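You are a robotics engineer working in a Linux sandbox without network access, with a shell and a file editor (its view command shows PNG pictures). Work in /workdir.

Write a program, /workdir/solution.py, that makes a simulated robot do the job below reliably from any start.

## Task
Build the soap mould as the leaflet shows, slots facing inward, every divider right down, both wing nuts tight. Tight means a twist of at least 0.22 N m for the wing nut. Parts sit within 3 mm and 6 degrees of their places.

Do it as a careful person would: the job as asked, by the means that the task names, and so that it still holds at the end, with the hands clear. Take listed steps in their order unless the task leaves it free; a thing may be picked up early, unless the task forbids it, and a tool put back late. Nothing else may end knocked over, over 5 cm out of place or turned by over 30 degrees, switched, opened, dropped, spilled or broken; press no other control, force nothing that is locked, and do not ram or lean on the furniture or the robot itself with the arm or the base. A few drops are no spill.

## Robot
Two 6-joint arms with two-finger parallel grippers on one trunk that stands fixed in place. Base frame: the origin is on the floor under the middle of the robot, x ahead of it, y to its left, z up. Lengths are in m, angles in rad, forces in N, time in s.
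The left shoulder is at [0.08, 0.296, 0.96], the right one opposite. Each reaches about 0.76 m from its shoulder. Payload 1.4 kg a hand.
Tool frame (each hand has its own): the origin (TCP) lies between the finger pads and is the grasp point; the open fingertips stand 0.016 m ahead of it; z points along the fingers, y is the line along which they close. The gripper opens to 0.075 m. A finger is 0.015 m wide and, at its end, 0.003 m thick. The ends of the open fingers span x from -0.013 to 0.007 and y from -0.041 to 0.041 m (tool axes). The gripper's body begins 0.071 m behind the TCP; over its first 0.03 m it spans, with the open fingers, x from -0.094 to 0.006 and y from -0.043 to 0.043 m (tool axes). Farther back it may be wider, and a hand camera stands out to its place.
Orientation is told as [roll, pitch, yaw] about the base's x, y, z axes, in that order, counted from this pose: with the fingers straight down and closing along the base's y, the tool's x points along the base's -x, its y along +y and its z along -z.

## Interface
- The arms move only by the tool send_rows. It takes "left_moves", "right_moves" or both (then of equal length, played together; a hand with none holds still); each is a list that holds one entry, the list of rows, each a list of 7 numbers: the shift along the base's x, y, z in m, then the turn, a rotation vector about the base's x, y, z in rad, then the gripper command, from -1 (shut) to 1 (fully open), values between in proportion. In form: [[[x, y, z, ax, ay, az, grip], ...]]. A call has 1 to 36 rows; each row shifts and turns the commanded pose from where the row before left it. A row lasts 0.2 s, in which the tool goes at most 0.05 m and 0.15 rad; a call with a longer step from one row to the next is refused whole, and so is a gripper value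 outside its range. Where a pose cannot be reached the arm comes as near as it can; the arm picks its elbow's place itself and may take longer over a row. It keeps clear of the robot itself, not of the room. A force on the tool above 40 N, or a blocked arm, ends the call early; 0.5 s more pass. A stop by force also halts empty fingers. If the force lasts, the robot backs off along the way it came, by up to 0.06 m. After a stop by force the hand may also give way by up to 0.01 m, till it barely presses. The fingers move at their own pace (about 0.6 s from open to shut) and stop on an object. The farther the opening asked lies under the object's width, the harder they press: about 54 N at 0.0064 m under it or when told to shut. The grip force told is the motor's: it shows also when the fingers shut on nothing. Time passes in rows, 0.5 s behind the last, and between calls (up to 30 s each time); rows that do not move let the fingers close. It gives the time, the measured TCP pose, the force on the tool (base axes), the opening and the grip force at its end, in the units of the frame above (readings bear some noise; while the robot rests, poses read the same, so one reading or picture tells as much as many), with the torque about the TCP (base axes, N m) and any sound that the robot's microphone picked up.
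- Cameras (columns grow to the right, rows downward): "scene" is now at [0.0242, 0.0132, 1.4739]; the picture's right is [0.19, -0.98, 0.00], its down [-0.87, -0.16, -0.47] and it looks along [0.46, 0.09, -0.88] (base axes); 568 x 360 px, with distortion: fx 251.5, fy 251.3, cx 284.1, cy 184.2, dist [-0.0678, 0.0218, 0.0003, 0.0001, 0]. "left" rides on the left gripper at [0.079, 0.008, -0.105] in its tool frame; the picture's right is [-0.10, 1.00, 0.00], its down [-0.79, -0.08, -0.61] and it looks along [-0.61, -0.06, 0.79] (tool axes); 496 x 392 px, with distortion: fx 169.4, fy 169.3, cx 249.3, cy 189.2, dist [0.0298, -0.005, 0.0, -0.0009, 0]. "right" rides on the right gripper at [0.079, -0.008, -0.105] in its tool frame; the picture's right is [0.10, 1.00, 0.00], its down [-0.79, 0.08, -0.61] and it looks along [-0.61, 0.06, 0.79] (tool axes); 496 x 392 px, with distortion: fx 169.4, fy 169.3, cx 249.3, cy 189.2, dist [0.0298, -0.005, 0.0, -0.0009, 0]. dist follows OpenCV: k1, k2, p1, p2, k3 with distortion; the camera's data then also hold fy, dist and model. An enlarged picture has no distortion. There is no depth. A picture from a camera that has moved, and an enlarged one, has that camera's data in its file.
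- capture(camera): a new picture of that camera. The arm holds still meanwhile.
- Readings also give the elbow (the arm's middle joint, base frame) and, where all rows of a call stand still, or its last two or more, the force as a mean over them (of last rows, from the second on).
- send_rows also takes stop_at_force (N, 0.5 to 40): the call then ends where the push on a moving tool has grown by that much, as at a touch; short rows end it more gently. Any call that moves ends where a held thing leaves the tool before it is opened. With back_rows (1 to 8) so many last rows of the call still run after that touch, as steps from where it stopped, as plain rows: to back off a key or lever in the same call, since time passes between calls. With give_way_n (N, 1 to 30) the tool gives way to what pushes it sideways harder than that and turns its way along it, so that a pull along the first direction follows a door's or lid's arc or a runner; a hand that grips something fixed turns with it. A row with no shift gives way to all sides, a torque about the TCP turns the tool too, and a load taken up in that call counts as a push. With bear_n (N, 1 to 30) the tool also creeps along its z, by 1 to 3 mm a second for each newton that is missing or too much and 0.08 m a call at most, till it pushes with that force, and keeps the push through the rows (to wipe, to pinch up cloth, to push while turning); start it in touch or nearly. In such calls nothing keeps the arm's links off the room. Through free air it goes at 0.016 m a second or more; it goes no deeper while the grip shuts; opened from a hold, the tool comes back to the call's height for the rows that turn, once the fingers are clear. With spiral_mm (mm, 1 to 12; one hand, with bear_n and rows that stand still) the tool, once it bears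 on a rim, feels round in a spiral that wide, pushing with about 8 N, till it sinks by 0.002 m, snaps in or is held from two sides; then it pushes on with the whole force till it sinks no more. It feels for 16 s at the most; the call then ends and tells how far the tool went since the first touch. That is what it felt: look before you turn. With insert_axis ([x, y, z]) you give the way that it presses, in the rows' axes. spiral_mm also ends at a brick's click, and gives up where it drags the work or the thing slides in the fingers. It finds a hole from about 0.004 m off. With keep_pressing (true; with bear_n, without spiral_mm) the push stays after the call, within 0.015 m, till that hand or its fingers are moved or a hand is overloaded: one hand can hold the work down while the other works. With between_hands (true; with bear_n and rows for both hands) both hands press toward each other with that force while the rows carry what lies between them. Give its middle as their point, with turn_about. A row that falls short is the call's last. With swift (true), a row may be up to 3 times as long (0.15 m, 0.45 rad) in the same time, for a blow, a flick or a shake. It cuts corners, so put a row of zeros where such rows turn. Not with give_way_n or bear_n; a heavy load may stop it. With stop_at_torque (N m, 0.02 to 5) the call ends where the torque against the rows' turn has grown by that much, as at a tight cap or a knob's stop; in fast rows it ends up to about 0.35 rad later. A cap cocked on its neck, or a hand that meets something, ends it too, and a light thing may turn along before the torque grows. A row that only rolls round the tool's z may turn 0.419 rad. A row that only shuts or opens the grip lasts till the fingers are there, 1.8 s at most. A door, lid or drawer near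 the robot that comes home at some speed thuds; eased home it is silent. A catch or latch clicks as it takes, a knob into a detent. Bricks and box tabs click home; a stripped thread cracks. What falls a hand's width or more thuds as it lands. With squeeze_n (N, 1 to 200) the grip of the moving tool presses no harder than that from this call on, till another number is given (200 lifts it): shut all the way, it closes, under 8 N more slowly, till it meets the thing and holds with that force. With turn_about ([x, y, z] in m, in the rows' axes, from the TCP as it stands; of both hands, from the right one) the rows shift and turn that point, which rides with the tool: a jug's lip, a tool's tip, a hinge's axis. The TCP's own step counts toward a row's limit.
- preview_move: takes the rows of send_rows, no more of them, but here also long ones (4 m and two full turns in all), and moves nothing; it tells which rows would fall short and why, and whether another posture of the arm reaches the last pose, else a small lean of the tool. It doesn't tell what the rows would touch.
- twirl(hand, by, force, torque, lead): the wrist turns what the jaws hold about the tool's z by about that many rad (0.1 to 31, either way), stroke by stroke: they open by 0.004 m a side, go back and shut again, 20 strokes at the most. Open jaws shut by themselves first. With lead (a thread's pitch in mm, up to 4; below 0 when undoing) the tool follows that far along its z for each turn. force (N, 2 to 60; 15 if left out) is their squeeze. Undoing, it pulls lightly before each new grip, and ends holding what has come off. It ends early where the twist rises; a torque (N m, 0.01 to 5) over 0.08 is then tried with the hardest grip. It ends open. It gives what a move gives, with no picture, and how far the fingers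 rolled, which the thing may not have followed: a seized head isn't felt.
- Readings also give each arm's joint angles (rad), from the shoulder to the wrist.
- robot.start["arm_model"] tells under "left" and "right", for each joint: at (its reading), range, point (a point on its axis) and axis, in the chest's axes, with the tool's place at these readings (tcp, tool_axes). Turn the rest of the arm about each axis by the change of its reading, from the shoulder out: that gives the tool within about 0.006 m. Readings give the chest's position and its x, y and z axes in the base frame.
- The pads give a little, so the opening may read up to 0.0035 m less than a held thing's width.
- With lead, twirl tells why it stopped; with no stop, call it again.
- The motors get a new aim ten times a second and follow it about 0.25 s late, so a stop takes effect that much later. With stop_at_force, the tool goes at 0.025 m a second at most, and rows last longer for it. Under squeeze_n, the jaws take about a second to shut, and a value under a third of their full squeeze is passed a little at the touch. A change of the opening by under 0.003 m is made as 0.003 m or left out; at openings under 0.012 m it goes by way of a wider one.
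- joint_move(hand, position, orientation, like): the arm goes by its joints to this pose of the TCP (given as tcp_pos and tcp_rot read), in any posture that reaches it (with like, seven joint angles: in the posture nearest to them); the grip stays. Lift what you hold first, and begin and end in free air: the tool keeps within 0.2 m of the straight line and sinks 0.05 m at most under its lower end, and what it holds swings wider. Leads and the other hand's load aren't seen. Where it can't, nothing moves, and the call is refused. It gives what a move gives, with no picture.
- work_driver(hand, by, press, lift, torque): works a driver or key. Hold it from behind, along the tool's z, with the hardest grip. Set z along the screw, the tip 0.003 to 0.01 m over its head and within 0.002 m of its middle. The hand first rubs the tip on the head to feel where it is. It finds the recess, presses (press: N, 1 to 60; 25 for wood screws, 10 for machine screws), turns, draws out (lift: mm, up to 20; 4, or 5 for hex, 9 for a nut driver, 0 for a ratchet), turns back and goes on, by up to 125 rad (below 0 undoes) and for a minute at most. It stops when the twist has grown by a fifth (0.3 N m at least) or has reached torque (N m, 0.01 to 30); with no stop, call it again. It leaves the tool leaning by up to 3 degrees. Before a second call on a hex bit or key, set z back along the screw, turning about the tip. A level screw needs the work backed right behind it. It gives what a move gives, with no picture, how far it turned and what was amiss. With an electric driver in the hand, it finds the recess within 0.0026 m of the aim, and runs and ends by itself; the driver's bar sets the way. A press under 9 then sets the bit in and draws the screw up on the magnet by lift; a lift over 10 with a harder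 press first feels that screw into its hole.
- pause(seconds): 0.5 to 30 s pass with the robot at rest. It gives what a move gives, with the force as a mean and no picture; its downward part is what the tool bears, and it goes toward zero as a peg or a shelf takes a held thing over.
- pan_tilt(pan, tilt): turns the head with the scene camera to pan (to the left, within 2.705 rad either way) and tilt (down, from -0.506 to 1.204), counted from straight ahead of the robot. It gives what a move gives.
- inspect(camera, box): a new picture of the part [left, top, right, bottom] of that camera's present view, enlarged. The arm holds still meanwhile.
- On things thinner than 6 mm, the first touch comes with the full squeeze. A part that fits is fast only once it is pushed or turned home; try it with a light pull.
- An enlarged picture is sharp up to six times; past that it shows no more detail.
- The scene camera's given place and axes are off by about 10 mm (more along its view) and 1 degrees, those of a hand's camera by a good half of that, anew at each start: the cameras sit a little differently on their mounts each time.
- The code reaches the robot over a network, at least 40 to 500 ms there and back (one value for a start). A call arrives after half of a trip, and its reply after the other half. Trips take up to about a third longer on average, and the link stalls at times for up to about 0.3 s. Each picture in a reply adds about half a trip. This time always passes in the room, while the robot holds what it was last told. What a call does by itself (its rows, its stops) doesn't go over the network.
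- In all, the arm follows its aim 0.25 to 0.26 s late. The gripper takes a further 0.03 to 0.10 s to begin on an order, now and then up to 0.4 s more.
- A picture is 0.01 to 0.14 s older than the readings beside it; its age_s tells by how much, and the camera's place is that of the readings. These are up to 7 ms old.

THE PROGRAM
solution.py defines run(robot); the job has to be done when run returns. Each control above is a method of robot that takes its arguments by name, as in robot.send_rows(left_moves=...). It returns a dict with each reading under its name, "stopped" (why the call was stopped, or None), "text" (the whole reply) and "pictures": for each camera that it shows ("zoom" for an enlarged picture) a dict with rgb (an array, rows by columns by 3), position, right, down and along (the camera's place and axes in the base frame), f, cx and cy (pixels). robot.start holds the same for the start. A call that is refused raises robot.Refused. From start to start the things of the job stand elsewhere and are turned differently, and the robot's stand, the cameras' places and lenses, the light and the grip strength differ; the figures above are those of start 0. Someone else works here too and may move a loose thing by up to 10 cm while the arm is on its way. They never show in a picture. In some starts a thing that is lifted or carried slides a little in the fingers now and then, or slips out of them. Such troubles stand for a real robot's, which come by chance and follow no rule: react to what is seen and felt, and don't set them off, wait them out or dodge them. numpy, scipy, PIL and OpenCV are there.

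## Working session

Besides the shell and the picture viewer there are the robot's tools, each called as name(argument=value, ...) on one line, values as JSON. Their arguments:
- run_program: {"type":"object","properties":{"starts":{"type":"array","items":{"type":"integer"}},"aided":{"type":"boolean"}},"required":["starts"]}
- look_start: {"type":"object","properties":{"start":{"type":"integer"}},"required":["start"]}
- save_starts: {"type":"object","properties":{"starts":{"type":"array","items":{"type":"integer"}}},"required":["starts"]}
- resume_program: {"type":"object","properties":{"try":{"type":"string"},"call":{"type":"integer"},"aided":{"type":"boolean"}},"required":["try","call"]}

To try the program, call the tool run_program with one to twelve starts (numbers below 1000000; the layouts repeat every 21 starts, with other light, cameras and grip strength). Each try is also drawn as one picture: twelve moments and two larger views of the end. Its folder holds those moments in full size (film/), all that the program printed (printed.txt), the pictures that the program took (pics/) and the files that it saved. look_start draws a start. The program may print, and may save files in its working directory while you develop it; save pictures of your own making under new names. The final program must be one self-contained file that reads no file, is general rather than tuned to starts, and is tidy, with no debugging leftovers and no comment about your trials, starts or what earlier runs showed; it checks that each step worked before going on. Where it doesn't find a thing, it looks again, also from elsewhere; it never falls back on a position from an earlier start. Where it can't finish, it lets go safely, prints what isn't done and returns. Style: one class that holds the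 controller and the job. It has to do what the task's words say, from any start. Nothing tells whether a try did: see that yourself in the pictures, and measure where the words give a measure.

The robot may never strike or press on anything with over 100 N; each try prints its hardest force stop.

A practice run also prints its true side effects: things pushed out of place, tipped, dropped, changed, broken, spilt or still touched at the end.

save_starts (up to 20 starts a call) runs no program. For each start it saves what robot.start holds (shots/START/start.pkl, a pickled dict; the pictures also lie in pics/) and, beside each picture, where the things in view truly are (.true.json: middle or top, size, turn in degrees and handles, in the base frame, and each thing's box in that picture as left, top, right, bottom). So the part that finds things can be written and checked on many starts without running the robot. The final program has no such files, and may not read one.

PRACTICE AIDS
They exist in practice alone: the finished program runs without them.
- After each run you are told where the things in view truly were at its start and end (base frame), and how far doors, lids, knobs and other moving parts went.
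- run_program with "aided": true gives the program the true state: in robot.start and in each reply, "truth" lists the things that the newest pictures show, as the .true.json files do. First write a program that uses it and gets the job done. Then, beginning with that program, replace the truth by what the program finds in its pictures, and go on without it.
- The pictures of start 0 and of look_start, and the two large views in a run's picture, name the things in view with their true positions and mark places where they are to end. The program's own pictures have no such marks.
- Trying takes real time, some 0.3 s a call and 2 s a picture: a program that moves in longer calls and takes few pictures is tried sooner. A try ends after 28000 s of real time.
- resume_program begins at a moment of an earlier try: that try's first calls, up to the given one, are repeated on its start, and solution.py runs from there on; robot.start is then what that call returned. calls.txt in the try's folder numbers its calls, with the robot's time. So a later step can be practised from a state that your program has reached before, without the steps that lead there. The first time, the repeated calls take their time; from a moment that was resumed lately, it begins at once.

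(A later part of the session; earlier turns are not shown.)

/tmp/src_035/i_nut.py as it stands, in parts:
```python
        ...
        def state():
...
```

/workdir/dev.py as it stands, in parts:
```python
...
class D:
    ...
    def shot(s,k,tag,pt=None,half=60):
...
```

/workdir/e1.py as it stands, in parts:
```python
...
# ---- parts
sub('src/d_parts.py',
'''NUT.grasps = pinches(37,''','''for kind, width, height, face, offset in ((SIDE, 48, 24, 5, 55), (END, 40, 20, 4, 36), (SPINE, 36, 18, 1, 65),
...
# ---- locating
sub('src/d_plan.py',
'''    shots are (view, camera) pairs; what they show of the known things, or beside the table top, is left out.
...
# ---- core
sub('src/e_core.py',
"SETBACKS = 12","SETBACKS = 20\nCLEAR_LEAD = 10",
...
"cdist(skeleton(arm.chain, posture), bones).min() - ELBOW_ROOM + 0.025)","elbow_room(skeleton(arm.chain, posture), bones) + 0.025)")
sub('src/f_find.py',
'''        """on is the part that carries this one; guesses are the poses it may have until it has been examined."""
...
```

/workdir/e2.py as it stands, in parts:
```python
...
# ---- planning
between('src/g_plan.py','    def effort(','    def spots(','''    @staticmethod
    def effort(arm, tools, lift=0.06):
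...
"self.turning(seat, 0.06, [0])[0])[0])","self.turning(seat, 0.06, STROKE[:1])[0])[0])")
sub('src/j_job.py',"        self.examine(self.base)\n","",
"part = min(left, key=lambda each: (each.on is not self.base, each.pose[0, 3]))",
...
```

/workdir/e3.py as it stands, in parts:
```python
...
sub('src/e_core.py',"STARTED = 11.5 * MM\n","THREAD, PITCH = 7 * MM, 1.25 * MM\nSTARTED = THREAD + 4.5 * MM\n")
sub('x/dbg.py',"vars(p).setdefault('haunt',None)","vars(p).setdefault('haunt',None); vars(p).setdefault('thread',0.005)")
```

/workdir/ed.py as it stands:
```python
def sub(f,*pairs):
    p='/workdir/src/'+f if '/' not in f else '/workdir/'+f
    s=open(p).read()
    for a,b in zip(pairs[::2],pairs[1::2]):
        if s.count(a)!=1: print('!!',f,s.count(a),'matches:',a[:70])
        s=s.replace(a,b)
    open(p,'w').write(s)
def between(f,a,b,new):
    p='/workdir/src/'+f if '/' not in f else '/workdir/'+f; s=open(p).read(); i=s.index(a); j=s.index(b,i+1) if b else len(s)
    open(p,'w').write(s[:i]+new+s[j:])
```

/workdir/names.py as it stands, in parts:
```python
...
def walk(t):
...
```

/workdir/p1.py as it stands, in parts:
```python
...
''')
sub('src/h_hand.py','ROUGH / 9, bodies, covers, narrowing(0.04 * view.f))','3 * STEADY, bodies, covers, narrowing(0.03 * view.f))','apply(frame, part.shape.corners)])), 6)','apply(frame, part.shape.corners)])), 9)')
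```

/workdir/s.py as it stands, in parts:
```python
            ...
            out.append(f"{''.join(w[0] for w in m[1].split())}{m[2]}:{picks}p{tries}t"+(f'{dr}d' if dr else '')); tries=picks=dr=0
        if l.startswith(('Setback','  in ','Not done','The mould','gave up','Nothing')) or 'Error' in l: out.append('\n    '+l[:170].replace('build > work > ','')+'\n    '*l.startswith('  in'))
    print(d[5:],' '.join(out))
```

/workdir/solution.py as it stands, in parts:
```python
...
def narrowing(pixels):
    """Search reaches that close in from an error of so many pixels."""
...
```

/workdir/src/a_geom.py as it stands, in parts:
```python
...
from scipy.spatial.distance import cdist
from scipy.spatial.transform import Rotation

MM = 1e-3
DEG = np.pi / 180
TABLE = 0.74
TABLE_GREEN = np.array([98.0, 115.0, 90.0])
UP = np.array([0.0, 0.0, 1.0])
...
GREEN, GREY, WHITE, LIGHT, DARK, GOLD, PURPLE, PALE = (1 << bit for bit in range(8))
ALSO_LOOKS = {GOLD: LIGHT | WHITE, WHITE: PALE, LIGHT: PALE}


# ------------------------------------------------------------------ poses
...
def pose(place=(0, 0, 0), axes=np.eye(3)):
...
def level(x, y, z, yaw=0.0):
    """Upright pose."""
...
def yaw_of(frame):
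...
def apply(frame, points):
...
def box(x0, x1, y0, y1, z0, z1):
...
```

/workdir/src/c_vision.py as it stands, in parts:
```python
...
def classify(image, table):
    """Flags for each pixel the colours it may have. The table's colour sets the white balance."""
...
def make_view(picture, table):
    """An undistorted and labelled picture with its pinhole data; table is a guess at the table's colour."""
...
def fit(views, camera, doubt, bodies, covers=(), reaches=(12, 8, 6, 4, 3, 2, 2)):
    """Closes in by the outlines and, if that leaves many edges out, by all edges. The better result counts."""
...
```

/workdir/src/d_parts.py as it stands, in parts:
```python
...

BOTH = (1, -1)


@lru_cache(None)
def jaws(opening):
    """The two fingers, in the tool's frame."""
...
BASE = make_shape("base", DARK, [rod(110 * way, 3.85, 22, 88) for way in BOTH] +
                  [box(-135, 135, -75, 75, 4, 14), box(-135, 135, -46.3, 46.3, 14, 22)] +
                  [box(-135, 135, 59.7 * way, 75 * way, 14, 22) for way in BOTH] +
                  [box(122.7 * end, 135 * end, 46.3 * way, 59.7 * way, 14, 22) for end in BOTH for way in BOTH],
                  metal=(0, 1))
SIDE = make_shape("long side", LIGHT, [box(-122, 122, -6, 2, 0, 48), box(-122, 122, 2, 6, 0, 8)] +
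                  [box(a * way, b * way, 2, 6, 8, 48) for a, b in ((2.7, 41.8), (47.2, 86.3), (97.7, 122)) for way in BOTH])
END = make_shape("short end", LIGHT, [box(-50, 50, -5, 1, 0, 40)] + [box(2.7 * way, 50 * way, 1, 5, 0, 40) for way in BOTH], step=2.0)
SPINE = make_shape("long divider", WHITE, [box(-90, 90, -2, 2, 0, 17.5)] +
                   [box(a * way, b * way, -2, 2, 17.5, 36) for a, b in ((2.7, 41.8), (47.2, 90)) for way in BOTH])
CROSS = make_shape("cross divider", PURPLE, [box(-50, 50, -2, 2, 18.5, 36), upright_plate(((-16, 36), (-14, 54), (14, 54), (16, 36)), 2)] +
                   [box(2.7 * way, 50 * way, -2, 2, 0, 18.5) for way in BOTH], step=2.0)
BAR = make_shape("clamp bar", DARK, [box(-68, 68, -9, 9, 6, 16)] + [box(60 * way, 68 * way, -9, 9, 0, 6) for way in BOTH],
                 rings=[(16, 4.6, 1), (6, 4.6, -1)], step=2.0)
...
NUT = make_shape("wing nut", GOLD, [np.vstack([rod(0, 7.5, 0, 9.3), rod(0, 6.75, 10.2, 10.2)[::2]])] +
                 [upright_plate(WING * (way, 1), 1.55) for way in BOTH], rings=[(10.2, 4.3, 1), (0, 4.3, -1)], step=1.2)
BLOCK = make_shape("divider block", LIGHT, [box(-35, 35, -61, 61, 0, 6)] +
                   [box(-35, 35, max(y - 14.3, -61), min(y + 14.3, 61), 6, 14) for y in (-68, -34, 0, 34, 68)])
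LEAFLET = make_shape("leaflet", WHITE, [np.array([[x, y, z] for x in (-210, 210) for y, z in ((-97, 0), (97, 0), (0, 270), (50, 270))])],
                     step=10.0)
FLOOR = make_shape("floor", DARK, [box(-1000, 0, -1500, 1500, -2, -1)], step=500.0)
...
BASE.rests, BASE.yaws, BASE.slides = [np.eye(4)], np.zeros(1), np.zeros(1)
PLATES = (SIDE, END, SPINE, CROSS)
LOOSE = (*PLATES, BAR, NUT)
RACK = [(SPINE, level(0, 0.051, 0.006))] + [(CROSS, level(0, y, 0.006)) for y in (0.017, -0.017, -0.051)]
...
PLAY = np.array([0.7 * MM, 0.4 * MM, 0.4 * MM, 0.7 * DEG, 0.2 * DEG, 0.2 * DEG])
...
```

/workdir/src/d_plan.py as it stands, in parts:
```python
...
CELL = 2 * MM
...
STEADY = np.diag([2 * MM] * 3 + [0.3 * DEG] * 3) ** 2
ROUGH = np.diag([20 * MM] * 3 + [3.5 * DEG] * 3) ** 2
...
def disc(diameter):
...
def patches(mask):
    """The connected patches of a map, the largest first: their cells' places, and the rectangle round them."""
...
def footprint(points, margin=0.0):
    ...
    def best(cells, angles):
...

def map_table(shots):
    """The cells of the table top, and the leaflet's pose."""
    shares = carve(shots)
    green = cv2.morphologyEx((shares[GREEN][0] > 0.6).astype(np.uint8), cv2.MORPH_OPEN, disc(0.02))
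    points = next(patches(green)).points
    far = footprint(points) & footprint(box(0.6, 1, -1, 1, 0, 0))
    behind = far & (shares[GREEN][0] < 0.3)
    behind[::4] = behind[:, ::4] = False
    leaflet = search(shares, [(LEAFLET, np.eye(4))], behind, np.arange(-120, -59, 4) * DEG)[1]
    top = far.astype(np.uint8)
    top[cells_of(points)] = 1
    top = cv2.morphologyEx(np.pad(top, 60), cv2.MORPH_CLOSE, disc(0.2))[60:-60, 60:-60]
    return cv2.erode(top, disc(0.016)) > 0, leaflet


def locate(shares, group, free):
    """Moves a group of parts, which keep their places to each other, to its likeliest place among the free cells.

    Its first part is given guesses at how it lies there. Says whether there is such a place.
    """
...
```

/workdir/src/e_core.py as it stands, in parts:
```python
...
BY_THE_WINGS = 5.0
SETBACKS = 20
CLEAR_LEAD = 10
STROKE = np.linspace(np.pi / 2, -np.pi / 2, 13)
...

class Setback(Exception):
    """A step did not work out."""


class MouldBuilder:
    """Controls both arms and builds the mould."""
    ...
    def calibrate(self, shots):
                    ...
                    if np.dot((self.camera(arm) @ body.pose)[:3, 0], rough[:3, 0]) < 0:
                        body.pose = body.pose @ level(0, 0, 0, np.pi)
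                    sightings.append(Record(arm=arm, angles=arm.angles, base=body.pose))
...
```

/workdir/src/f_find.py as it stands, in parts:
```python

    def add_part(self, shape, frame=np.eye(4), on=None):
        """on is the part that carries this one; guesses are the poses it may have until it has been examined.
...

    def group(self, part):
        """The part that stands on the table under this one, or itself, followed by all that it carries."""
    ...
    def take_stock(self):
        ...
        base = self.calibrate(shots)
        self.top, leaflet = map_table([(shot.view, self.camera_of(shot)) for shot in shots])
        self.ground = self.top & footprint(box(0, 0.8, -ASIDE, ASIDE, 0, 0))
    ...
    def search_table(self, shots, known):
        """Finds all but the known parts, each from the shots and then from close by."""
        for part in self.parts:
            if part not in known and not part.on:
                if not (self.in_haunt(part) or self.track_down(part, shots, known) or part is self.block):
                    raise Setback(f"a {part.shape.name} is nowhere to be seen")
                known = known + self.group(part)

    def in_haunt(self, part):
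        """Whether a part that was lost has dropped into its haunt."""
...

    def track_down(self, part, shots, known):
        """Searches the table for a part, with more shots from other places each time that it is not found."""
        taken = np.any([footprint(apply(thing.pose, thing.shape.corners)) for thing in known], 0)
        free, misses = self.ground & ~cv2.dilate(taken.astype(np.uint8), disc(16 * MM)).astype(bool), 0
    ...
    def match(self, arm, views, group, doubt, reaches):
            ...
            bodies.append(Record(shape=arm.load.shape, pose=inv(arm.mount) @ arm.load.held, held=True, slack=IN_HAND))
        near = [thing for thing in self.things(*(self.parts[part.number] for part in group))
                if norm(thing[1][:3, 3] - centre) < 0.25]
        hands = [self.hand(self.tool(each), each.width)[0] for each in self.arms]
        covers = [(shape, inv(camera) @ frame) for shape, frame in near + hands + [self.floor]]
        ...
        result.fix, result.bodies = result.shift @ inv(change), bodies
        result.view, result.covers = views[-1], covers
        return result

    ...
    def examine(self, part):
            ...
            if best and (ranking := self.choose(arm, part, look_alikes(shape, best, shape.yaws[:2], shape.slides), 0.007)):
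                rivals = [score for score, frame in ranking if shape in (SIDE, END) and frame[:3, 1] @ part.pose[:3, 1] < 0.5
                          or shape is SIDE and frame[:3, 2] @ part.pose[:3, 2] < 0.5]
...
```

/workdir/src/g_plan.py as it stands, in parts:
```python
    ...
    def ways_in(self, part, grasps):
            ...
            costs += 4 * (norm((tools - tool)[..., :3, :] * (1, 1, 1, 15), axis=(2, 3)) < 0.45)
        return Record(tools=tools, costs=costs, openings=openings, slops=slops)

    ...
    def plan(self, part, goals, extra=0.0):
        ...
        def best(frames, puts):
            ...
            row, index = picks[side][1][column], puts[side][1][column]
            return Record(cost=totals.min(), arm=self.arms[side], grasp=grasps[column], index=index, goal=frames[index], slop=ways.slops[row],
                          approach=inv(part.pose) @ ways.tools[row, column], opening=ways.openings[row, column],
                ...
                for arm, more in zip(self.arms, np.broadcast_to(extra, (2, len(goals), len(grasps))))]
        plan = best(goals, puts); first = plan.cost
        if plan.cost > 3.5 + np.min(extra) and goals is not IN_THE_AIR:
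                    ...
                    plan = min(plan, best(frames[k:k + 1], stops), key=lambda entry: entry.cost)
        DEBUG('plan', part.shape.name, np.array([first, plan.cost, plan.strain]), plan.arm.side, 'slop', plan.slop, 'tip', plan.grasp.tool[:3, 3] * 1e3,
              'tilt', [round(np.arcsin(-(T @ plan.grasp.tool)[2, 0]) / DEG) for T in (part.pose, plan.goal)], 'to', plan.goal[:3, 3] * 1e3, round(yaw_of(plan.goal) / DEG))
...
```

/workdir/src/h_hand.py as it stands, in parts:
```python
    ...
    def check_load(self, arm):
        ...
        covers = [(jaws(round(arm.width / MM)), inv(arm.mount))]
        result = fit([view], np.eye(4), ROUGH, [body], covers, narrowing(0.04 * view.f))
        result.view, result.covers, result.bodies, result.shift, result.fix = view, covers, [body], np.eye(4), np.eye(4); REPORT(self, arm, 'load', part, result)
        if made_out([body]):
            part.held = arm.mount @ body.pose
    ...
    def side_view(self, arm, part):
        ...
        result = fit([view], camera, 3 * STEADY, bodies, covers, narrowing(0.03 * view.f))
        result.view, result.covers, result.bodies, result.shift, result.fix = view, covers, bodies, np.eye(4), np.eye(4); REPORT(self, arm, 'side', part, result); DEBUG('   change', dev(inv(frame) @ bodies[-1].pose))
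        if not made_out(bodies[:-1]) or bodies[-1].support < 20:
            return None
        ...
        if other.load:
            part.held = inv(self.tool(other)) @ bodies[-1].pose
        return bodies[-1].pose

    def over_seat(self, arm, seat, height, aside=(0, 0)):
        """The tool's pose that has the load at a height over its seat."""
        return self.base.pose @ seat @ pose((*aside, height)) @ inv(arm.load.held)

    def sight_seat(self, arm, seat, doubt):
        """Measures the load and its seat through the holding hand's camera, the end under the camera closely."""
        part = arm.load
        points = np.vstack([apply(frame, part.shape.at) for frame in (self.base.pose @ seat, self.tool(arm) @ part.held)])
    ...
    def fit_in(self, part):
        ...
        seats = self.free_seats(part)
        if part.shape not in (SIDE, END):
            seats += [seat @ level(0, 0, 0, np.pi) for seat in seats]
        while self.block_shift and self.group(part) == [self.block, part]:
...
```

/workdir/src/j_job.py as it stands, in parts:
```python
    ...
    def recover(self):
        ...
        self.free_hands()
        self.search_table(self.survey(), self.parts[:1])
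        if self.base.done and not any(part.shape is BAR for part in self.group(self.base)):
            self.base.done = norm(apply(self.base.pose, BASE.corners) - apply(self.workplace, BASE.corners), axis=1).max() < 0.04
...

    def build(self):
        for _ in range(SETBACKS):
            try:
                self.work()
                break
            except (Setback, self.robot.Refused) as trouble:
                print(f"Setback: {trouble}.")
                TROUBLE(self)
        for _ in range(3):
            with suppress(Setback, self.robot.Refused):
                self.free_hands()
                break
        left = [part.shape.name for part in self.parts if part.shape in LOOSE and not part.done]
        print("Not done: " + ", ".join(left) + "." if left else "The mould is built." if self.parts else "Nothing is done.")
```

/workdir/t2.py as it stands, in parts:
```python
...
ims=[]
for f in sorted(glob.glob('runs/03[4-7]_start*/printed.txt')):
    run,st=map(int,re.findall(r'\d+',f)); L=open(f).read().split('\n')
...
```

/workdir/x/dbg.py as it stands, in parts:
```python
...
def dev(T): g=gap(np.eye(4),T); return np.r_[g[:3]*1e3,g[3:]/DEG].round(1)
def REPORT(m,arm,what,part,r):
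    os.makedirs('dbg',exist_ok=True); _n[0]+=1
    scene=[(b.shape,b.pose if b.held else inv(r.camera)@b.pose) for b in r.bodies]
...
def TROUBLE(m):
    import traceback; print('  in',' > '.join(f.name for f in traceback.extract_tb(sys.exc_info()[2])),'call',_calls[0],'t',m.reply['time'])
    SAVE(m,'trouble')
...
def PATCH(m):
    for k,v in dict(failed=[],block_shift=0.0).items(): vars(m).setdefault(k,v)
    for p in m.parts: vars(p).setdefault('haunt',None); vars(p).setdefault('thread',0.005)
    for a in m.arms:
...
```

View /workdir/v/a.png

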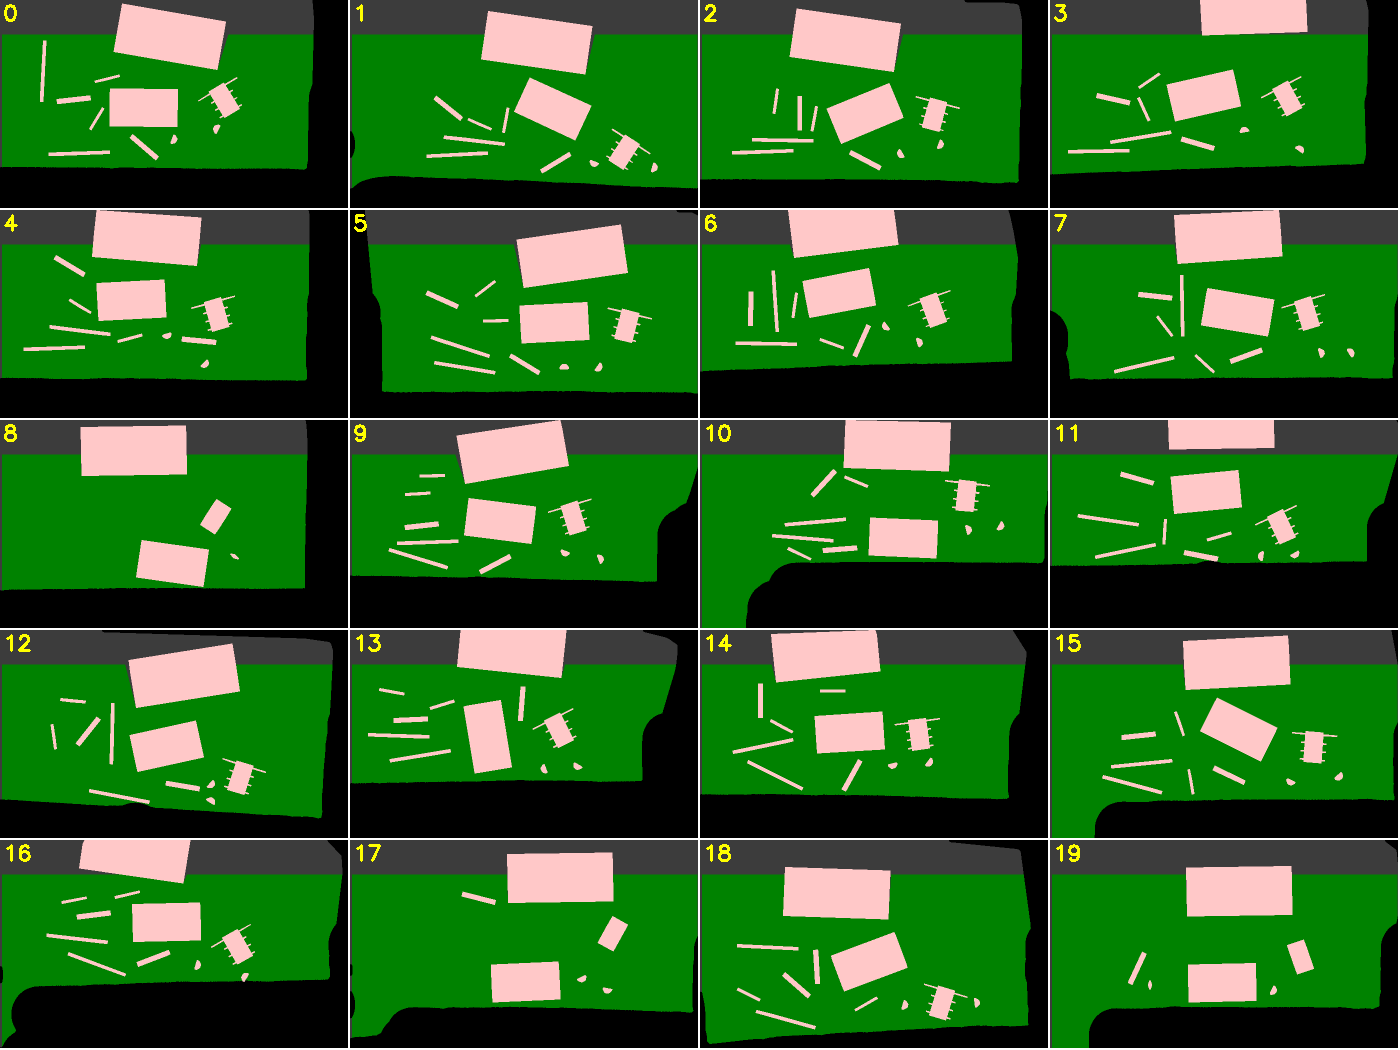

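View /workdir/v/b.png

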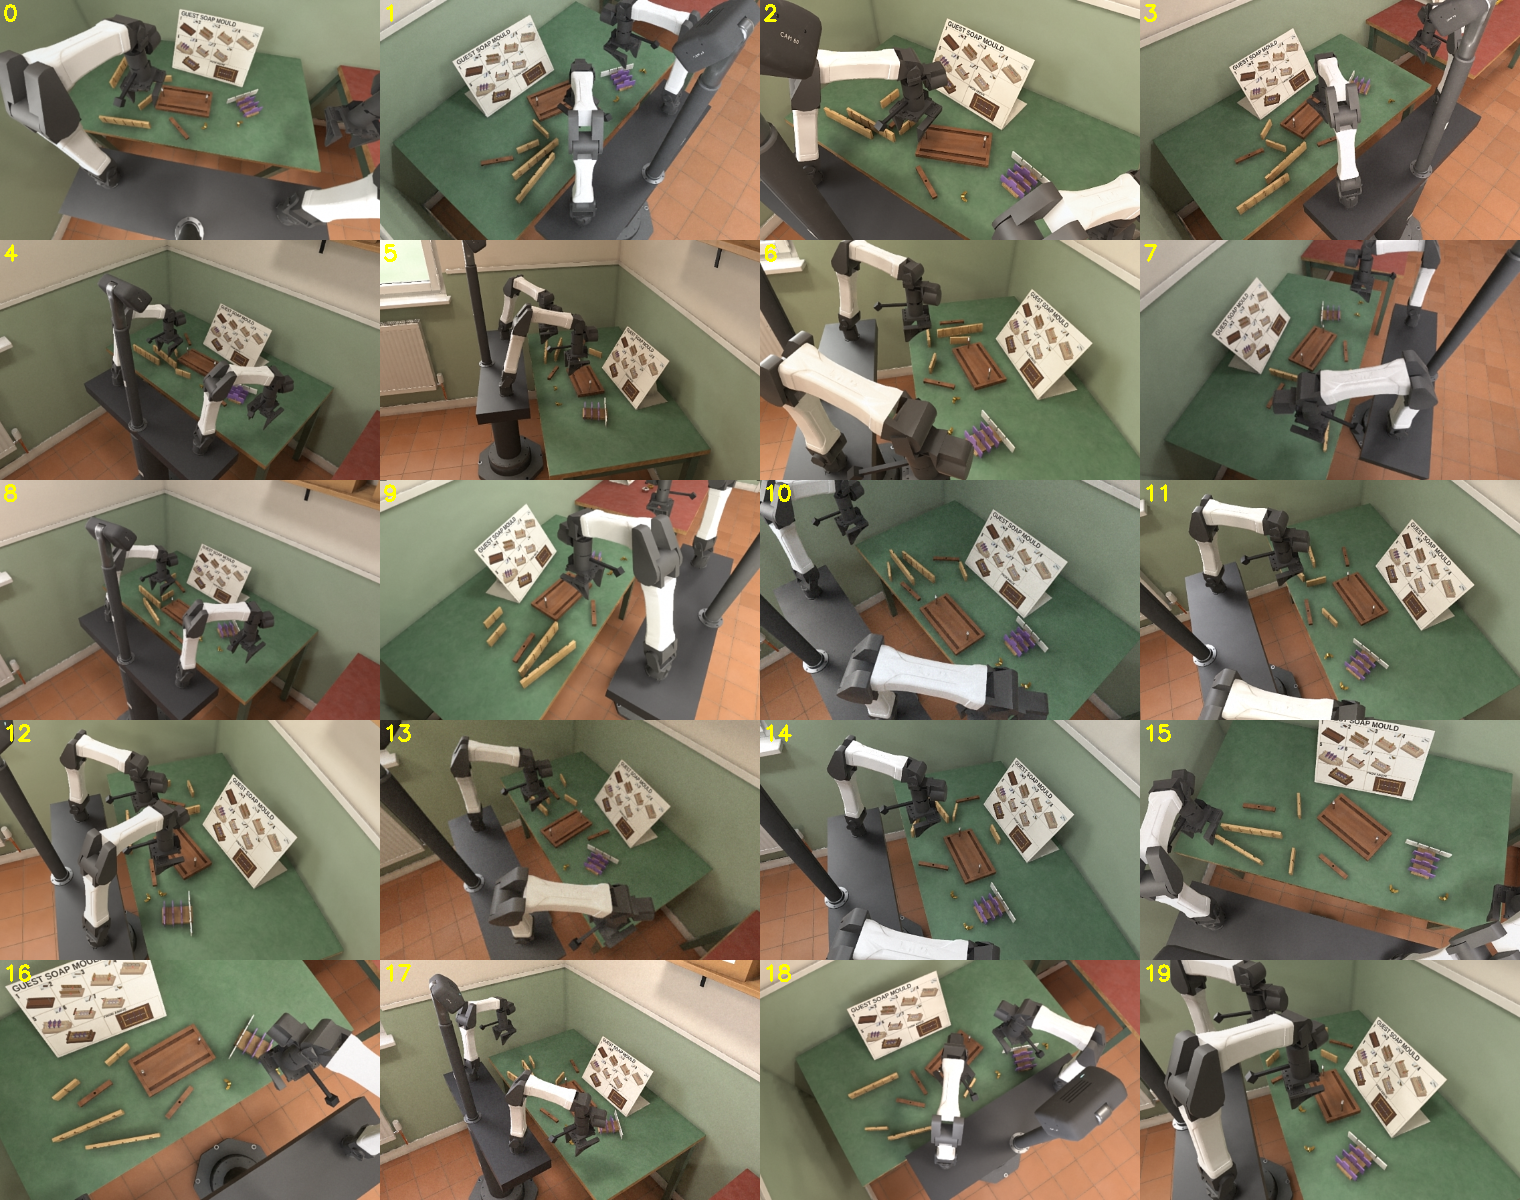

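```bash
cd /workdir && export OMP_NUM_THREADS=1 && for d in runs/0[34]*_start*; do grep -A1 -H 'slipped' $d/printed.txt | cut -c6-200 | sed 's/printed.txt//; s/build > work > //' | paste - - | cut -c1-210; done; echo; grep -h -B1 '  lead' runs/04*/printed.txt | grep -A1 'END' | grep lead | awk '{printf "%d ", $2}'; echo;  grep -h -B1 '  lead' runs/04*/printed.txt | grep -A1 'SIDE' | grep lead | awk '{printf "%d ", $2}'
```

```text
034_start4/:Setback: the short end slipped out of the jaws.	034_start4/-  in fit_in > fetch > pick > check_load call 340 t 596.3
035_start1/:Setback: the wing nut slipped out of the jaws.	035_start1/-  in fasten > start_nut > set_aside > fetch > pick > slide > glide > send call 734 t 1496.8
035_start5/:Setback: the long side slipped out of the jaws.	035_start5/-  in fit_in > fetch > pick > slide > glide > send call 284 t 509.9
035_start6/:Setback: the wing nut slipped out of the jaws.	035_start6/-  in bring_base > set_aside > fetch > pick > slide > glide > send call 144 t 223.8
037_start5/:Setback: the wing nut slipped out of the jaws.	037_start5/-  in fasten > start_nut > set_aside > fetch > put_down > travel > glide > send call 590 t 1064.7
037_start6/:Setback: the long side slipped out of the jaws.	037_start6/-  in fit_in > fetch > pick > slide > glide > send call 388 t 610.8
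040_start15/:Setback: the short end slipped out of the jaws.	040_start15/-  in fit_in > fetch > pick > slide > glide > send call 331 t 610.9
040_start19/:Setback: the clamp bar slipped out of the jaws.	040_start19/-  in fit_in > insert > lower > line_up > travel > glide > send call 578 t 1051.9
044_start19/:Setback: the wing nut slipped out of the jaws.	044_start19/-  in fasten > start_nut > set_aside > fetch > pick > slide > glide > send call 838 t 1542.8
046_start11/:Setback: the long side slipped out of the jaws.	046_start11/-  in fit_in > fetch > pick > slide > glide > send call 285 t 547.7
046_start15/:Setback: the short end slipped out of the jaws.	046_start15/-  in bring_base > set_aside > fetch > pick > slide > glide > send call 128 t 229.3
046_start4/:Setback: the long side slipped out of the jaws.	046_start4/-  in bring_base > set_aside > fetch > pick > slide > glide > send call 106 t 189.2

35 29 42 42 21 42 37 61 40 26 34 31 25 34 30 59 35 31 23 29 40 44 42 59 
96 133 95 146 90 133 94 130 136 90 140 84 95 99 129 95 141 97 135 144 141 43 146 94 139 140 146 144 141 
```

```bash
cd /workdir && export OMP_NUM_THREADS=1 && cat > t_flip.py <<'E'
from st import *
import re,sys
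def loadv(f):
    d=S._U(open(f,'rb')).load(); im=d['image'].astype(np.float32)
    v=Record(image=im,table=d['table'],labels=classify(im,d['table']),f=d['f'],centre=d['centre'],size=np.array(im.shape[1::-1]))
    return d,v,[(jaws(s) if isinstance(s,int) else s,T) for s,T in d['covers']]
if __name__=='__main__':
  for dd in sorted(glob.glob('runs/046_*')):
    out=[]
    for l in open(dd+'/printed.txt'):
        if l.startswith('== saved') and out and out[-1]!='|': out.append('|')
        m=re.match(r'#(\d+) side . (END|SIDE)',l)
        if m:
            d,v,cov=loadv(f'{dd}/dbg/{int(m[1]):03d}.pkl')
            sh,T=d['scene'][-1]; sc=[]
            for yaw in (0,np.pi):
                b=Record(shape=sh,pose=T@level(0,0,0,yaw),held=True,slack=PLAY)
                fit([v],np.eye(4),ROUGH,[b],cov[:1]+d['scene'][:-1],(3,2)); sc.append(b.score)
            out.append(f'{m[2][0]}{sc[0]-sc[1]:.0f}')
    print(dd[5:],*out)
E
python3 t_flip.py
```

```text
046_start10
046_start11 S66 S58 S59 S79 | S134 S137 S136 S162 | E16 E6 E5 E28 | E-63 E-19 E-24 E-0 |
046_start12 S94 S60 S61 S89 | S88 S89 S88 S116 | E14 E13 E1 E4 | E14 E6 E4 E9 |
046_start14 S102 S83 S87 S137 | S98 S63 S55 S82 | E17 E1 E-0 E7 | E46 E48 E44 E34 |
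046_start15 S93 S68 S72 S118 | S104 S62 S65 S80 | E23 E28 E20 E22 | E23 E22 E18 E-8 E-6 |
046_start16 S64 S55 S55 S76 | S109 S118 S125 S147 | E19 E9 E6 E4 E33 | E11 E1 E2 E1 |
046_start18 S81 S77 S73 S106 | S78 S88 S87 S88 S140 | E24 E28 E19 E26 E27 | E25 E11 E0 E-1 |
046_start4 S61 S66 S65 S94 | S83 S60 S63 S132 | E26 E34 E37 E36 | E24 E25 E5 E5 |
```

```bash
cd /workdir && export OMP_NUM_THREADS=1 && cat > e_1.py <<'E'
from ed import *
sub('a_geom.py','from scipy.spatial.transform import Rotation\n','from scipy.spatial.transform import Rotation\nfrom scipy.stats import siegelslopes\n',
 'TABLE = 0.74\n','TABLE, TABLE_WIDTH = 0.74, 1.3\n',
 'ALSO_LOOKS = {GOLD: LIGHT | WHITE, WHITE: PALE, LIGHT: PALE}\n','ALSO_LOOKS = {GOLD: LIGHT | WHITE, WHITE: PALE, LIGHT: PALE}\nSetback = RuntimeError\n')
between('d_plan.py','def map_table(shots):','def locate(','''def map_table(shots):
    """The poses of the table's near right corner and of the leaflet.

    The other edges cannot be told from the green walls.
    """
    shares = carve(shots)
    green = cv2.morphologyEx((shares[GREEN][0] > 0.6).astype(np.uint8), cv2.MORPH_OPEN, disc(0.02))
    points = next(patches(green)).points
    edge = points[np.unique(points[:, 1], return_index=True)[1]]
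    slope, middle = siegelslopes(*edge[(edge[:, 1] > -0.45) & (edge[:, 1] < 0.3)].T)
    corner = level(middle, 0, TABLE, -slope)
    x, y, _ = apply(inv(corner), np.c_[points, np.full(len(points), TABLE)]).T
    corner = corner @ pose((0, np.median([y[np.abs(x - row) < CELL].min() for row in np.arange(0.03, 0.2, 0.01)]), 0))
    behind = footprint(box(0.6, 1, -0.4, 0.4, 0, 0)) & (shares[GREEN][0] < 0.3)
    behind[::4] = behind[:, ::4] = False
    return corner, search(shares, [(LEAFLET, np.eye(4))], behind, np.arange(-120, -59, 4) * DEG)[1]


''')
sub('e_core.py','''class Setback(Exception):
    """A step did not work out."""


''','')
between('f_find.py','    def add_part(','    def group(','''    def add_part(self, shape, frame=np.eye(4), on=None, lost=True):
        """on is the part that carries this one; guesses are the poses it may have until it has been examined.

        Its haunt is the carrier and the place there that it last came out of or was about to go into.
        """
        part = Record(number=len(self.parts), shape=shape, pose=frame, on=on, lost=lost,
                      held=None, guesses=[], haunt=None, done=False)
        self.parts.append(part)
        return part

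''')
between('f_find.py','        self.top, leaflet = map_table','    def in_haunt','''        corner, leaflet = map_table([(shot.view, self.camera_of(shot)) for shot in shots])
        DEBUG('edge', corner[:2, 3] * 1e3, yaw_of(corner) / DEG, 'leaflet', leaflet[:2, 3] * 1e3, yaw_of(leaflet) / DEG)
        self.floor = (FLOOR, corner)
        self.top = footprint(apply(corner, box(0.008, 1, 0.008, TABLE_WIDTH - 0.008, 0, 0)))
        self.ground = self.top & footprint(box(0, 0.8, -ASIDE, ASIDE, 0, 0))
        self.ground &= ~footprint(apply(leaflet, box(-0.21, 0.21, -0.095, 0.4, 0, 0)))
        self.add_part(LEAFLET, leaflet, lost=False)
        self.base, self.block = self.add_part(BASE, base, lost=False), self.add_part(BLOCK)
        for shape, frame in RACK:
            self.add_part(shape, frame, self.block)
        for shape in (SIDE, SIDE, BAR, BAR, END, END, NUT, NUT):
            self.add_part(shape)
        self.search_table(shots)

    def search_table(self, shots):
        """Finds the lost parts, each from the shots and then from close by."""
        for part in self.parts:
            if part.lost and not part.on:
                if not (self.in_haunt(part) or self.track_down(part, shots) or self.group(part) == [self.block]):
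                    raise Setback(f"a {part.shape.name} is nowhere to be seen")
                for member in self.group(part):
                    member.lost = False

''')
sub('f_find.py','''    def track_down(self, part, shots, known):
        """Searches the table for a part, with more shots from other places each time that it is not found."""
''','''    def track_down(self, part, shots):
        """Searches the table for a part, with more shots from other places each time that it is not found."""
        known = [thing for thing in self.parts if not thing.lost]
''',
'''        near = [thing for thing in self.things(*(self.parts[part.number] for part in group))
                if norm(thing[1][:3, 3] - centre) < 0.25]
''','''        left_out = [part for part in self.parts if part.lost] + [self.parts[part.number] for part in group]
        near = [thing for thing in self.things(*left_out) if norm(thing[1][:3, 3] - centre) < 0.25]
''',
'        result.view, result.covers = views[-1], covers\n','')
sub('j_job.py','''        self.search_table(self.survey(), self.parts[:1])
''','''        for part in self.parts:
            part.lost = part.shape is not LEAFLET
        self.search_table(self.survey())
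''')
sub('h_hand.py','''        result = fit([view], np.eye(4), ROUGH, [body], covers, narrowing(0.04 * view.f))
        result.view, result.covers, result.bodies, result.shift, result.fix = view, covers, [body], np.eye(4), np.eye(4); REPORT(self, arm, 'load', part, result)
''','''        fit([view], np.eye(4), ROUGH, [body], covers, narrowing(0.04 * view.f))
        REPORT(self, arm, 'load', part)
''',
'''        result.view, result.covers, result.bodies, result.shift, result.fix = view, covers, bodies, np.eye(4), np.eye(4); REPORT(self, arm, 'side', part, result); DEBUG('   change', dev(inv(frame) @ bodies[-1].pose))
''','''        REPORT(self, arm, 'side', part)
        DEBUG('   change', dev(inv(frame) @ bodies[-1].pose))
''',
'''            part.held = inv(self.tool(other)) @ bodies[-1].pose
        return bodies[-1].pose
''','''            part.held = inv(self.tool(other)) @ bodies[-1].pose
        if other.load and part.shape in WALLS:
            turned = Record(shape=part.shape, pose=bodies[-1].pose @ HALF_TURN, held=False, slack=PLAY)
            fit([view], result.camera, STEADY, bodies[:-1] + [turned], covers, (3, 2))
            DEBUG('   facing', bodies[-1].score - turned.score)
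            if turned.score > bodies[-1].score + CLEAR_LEAD:
                part.held = part.held @ HALF_TURN
                raise Setback(f"the {part.shape.name} faces the wrong way")
        return bodies[-1].pose
''','if part.shape not in (SIDE, END):','if part.shape not in WALLS:','seat @ level(0, 0, 0, np.pi) for','seat @ HALF_TURN for')
sub('f_find.py','shape in (SIDE, END) and','shape in WALLS and')
sub('d_parts.py','PLATES = (SIDE, END, SPINE, CROSS)','WALLS = (SIDE, END)\nPLATES = (*WALLS, SPINE, CROSS)','BOTH = (1, -1)\n','BOTH = (1, -1)\nHALF_TURN = level(0, 0, 0, np.pi)\n')
sub('e_core.py','CLEAR_LEAD = 10','CLEAR_LEAD = 18','body.pose @ level(0, 0, 0, np.pi)','body.pose @ HALF_TURN')
sub('g_plan.py','; first = plan.cost','',' slop=ways.slops[row],','',', slops=slops)',')',"np.array([first, plan.cost, plan.strain]), plan.arm.side, 'slop', plan.slop,","np.array([best(goals, puts).cost, plan.cost, plan.strain]), plan.arm.side, 'slop', dev(inv(plan.grasp.tool) @ plan.approach)[3:].round(),")
sub('x/dbg.py','def REPORT(m,arm,what,part,r):\n','''_fit=fit; _last=[None]
def fit(views,camera,doubt,bodies,covers=(),*a,**k):
    r=_fit(views,camera,doubt,bodies,covers,*a,**k); r.view,r.covers,r.shift,r.fix=views[-1],covers,np.eye(4),np.eye(4); _last[0]=r; return r
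def REPORT(m,arm,what,part,r=None):
    r=r or _last[0]
''')
E
python3 e_1.py && cat > build.py <<'E'
import sys,glob,ast
src=''.join(open(f).read() for f in sorted(glob.glob('/workdir/src/[a-y]_*.py')))
if len(sys.argv)>1:
    src+=open('/workdir/x/dbg.py').read()+open(sys.argv[1]).read()
else:
    drop=set()
    for n in ast.walk(ast.parse(src)):
        if isinstance(n,ast.Expr) and isinstance(n.value,ast.Call) and getattr(n.value.func,'id','') in ('DEBUG','REPORT','SAVE','TROUBLE','LAG'):
            drop|=set(range(n.lineno,n.end_lineno+1))
    src=''.join(l for i,l in enumerate(src.splitlines(True),1) if i not in drop)+open('/workdir/src/z_run.py').read()
open('/workdir/solution.py','w').write(src)
compile(src,'solution.py','exec')
E
python3 build.py && python3 names.py; awk 'length>120' solution.py | wc -l; wc solution.py;  python3 build.py x/e9.py; python3 -c "
from st import *
import re
for d in sorted(glob.glob('runs/0[34]*_start*')):
    r,s=map(int,re.match(r'runs/(\d+)_start(\d+)',d).groups())
    fs=glob.glob(d+'/state*.pkl')
    if fs and r>=35:
        m=load(r,s,min(int(re.search(r'state(\d+)',f)[1]) for f in fs)); print(s,m.parts[0].pose[:2,3],end='; ')
"
```

```text
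unused most in make_shape
unused index in make_shape
unused first in make_shape
unused ticks in spaced
unused sight in close_in
unused cuts in jaws
unused way in jaws
unused count in patches
unused x in map_table
unused y in map_table
unused near in locate
unused rest in locate
unused start in slide
unused loads in things
unused best in calibrate
unused base in misfit
unused guess in choose
unused spin in ways_in
unused space in spots
unused bones in beside_holder
unused narrow in plan
unused onward in plan
unused space in choose_way
unused other in watch
unused placed in free_seats
missing attrs set() unused methods {'build', '__init__'}
unused globals ['_']
34
  1982  13459 109345 solution.py
1 [ 0.77 -0.05]; 2 [0.78 0.12]; 3 [0.83 0.09]; 5 [ 0.75 -0.19]; 6 [0.87 0.12]; 7 [ 0.84 -0.02]; 8 [0.82 0.17]; 1 [ 0.77 -0.05]; 3 [ 0.9  -0.12]; 5 [ 0.75 -0.19]; 6 [0.87 0.13]; 7 [ 0.84 -0.01]; 8 [0.82 0.16]; 8 [0.82 0.16]; 0 [0.79 0.02]; 10 [ 0.84 -0.09]; 11 [0.92 0.02]; 12 [ 0.76 -0.04]; 13 [0.87 0.05]; 14 [0.85 0.2 ]; 4 [0.83 0.09]; 9 [0.82 0.05]; 15 [ 0.81 -0.05]; 16 [0.89 0.16]; 17 [ 0.79 -0.14]; 18 [0.73 0.15]; 19 [ 0.73 -0.06]; 19 [ 0.73 -0.06]; 17 [ 0.79 -0.14]; 10 [ 0.84 -0.09]; 11 [0.92 0.01]; 12 [ 0.76 -0.04]; 14 [0.85 0.2 ]; 15 [ 0.81 -0.05]; 16 [0.89 0.16]; 18 [0.73 0.15]; 4 [0.83 0.11]; 
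```

```bash
cd /workdir && export OMP_NUM_THREADS=1 && cat > e_1.py <<'E'
from ed import *
sub('a_geom.py','TABLE, TABLE_WIDTH = 0.74, 1.3\n','TABLE, TABLE_WIDTH = 0.74, 1.28\n')
sub('d_plan.py','''    corner = corner @ pose((0, np.median([y[np.abs(x - row) < CELL].min() for row in np.arange(0.03, 0.2, 0.01)]), 0))
''','''    right = np.median([y[np.abs(x - row) < CELL].min() for row in np.arange(0.03, 0.2, 0.01)])
    corner = corner @ pose((0.008, right + 0.008, 0))
''','''"""The poses of the table's near right corner and of the leaflet.''','''"""The poses of the table's near right corner, a little inside of it, and of the leaflet.''')
sub('f_find.py','box(0.008, 1, 0.008, TABLE_WIDTH - 0.008, 0, 0)','box(0, 1, 0, TABLE_WIDTH, 0, 0)')
sub('e_core.py','SETBACKS = 20','PATIENCE = 7')
between('j_job.py','    def build(self):',None,'''    def build(self):
        """Works until the job is done, or until several setbacks in a row have brought it no further."""
        progress = []
        while len(progress) < PATIENCE or max(progress[1 - PATIENCE:]) > max(progress[:1 - PATIENCE]):
            try:
                self.work()
                break
            except Exception as trouble:
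                print(f"Setback: {trouble}.")
                progress.append(sum(part.done for part in self.parts))
                TROUBLE(self)
        self.finish()

    def finish(self):
        """Lets go of everything, and tells how the job stands."""
        for _ in range(3):
            with suppress(Exception):
                self.free_hands()
                break
        left = [part.shape.name for part in self.parts if part.shape in LOOSE and not part.done]
        if left or not self.parts:
            print(f"Not done: {', '.join(left) or 'the whole mould'}.")
        else:
            print("The mould is built.")
''')
sub('x/dbg.py',"print('  in',' > '","print('  in',sys.exc_info()[0].__name__[:5],' > '","MAXT=4","MAXT=5","vars(p).setdefault('haunt',None);","vars(p).setdefault('haunt',None); vars(p).setdefault('lost',False);")
E
python3 e_1.py && python3 build.py x/e9.py && python3 - <<'E'
from st import *
# smoke test of map_table on the start pictures
for s in (10,12,18,5):
    d=pickle.load(open(f'shots/{s}/start.pkl','rb'))
    vs=[make_view(d['pictures'][k],TABLE_GREEN) for k in ('left','right','scene')]
    c,l=map_table([(v,v.stated) for v in vs]); print(s,c[:2,3],yaw_of(c)/DEG,l[:2,3])
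E
```

```text
10 [ 0.35 -0.32] -0.9971269134389336 [ 0.84 -0.05]
12 [ 0.22 -0.53] 0.7703655980449688 [ 0.71 -0.01]
18 [ 0.14 -0.62] -1.9495798046153854 [0.88 0.  ]
5 [ 0.23 -0.7 ] 1.7292179389480211 [ 0.87 -0.02]
```

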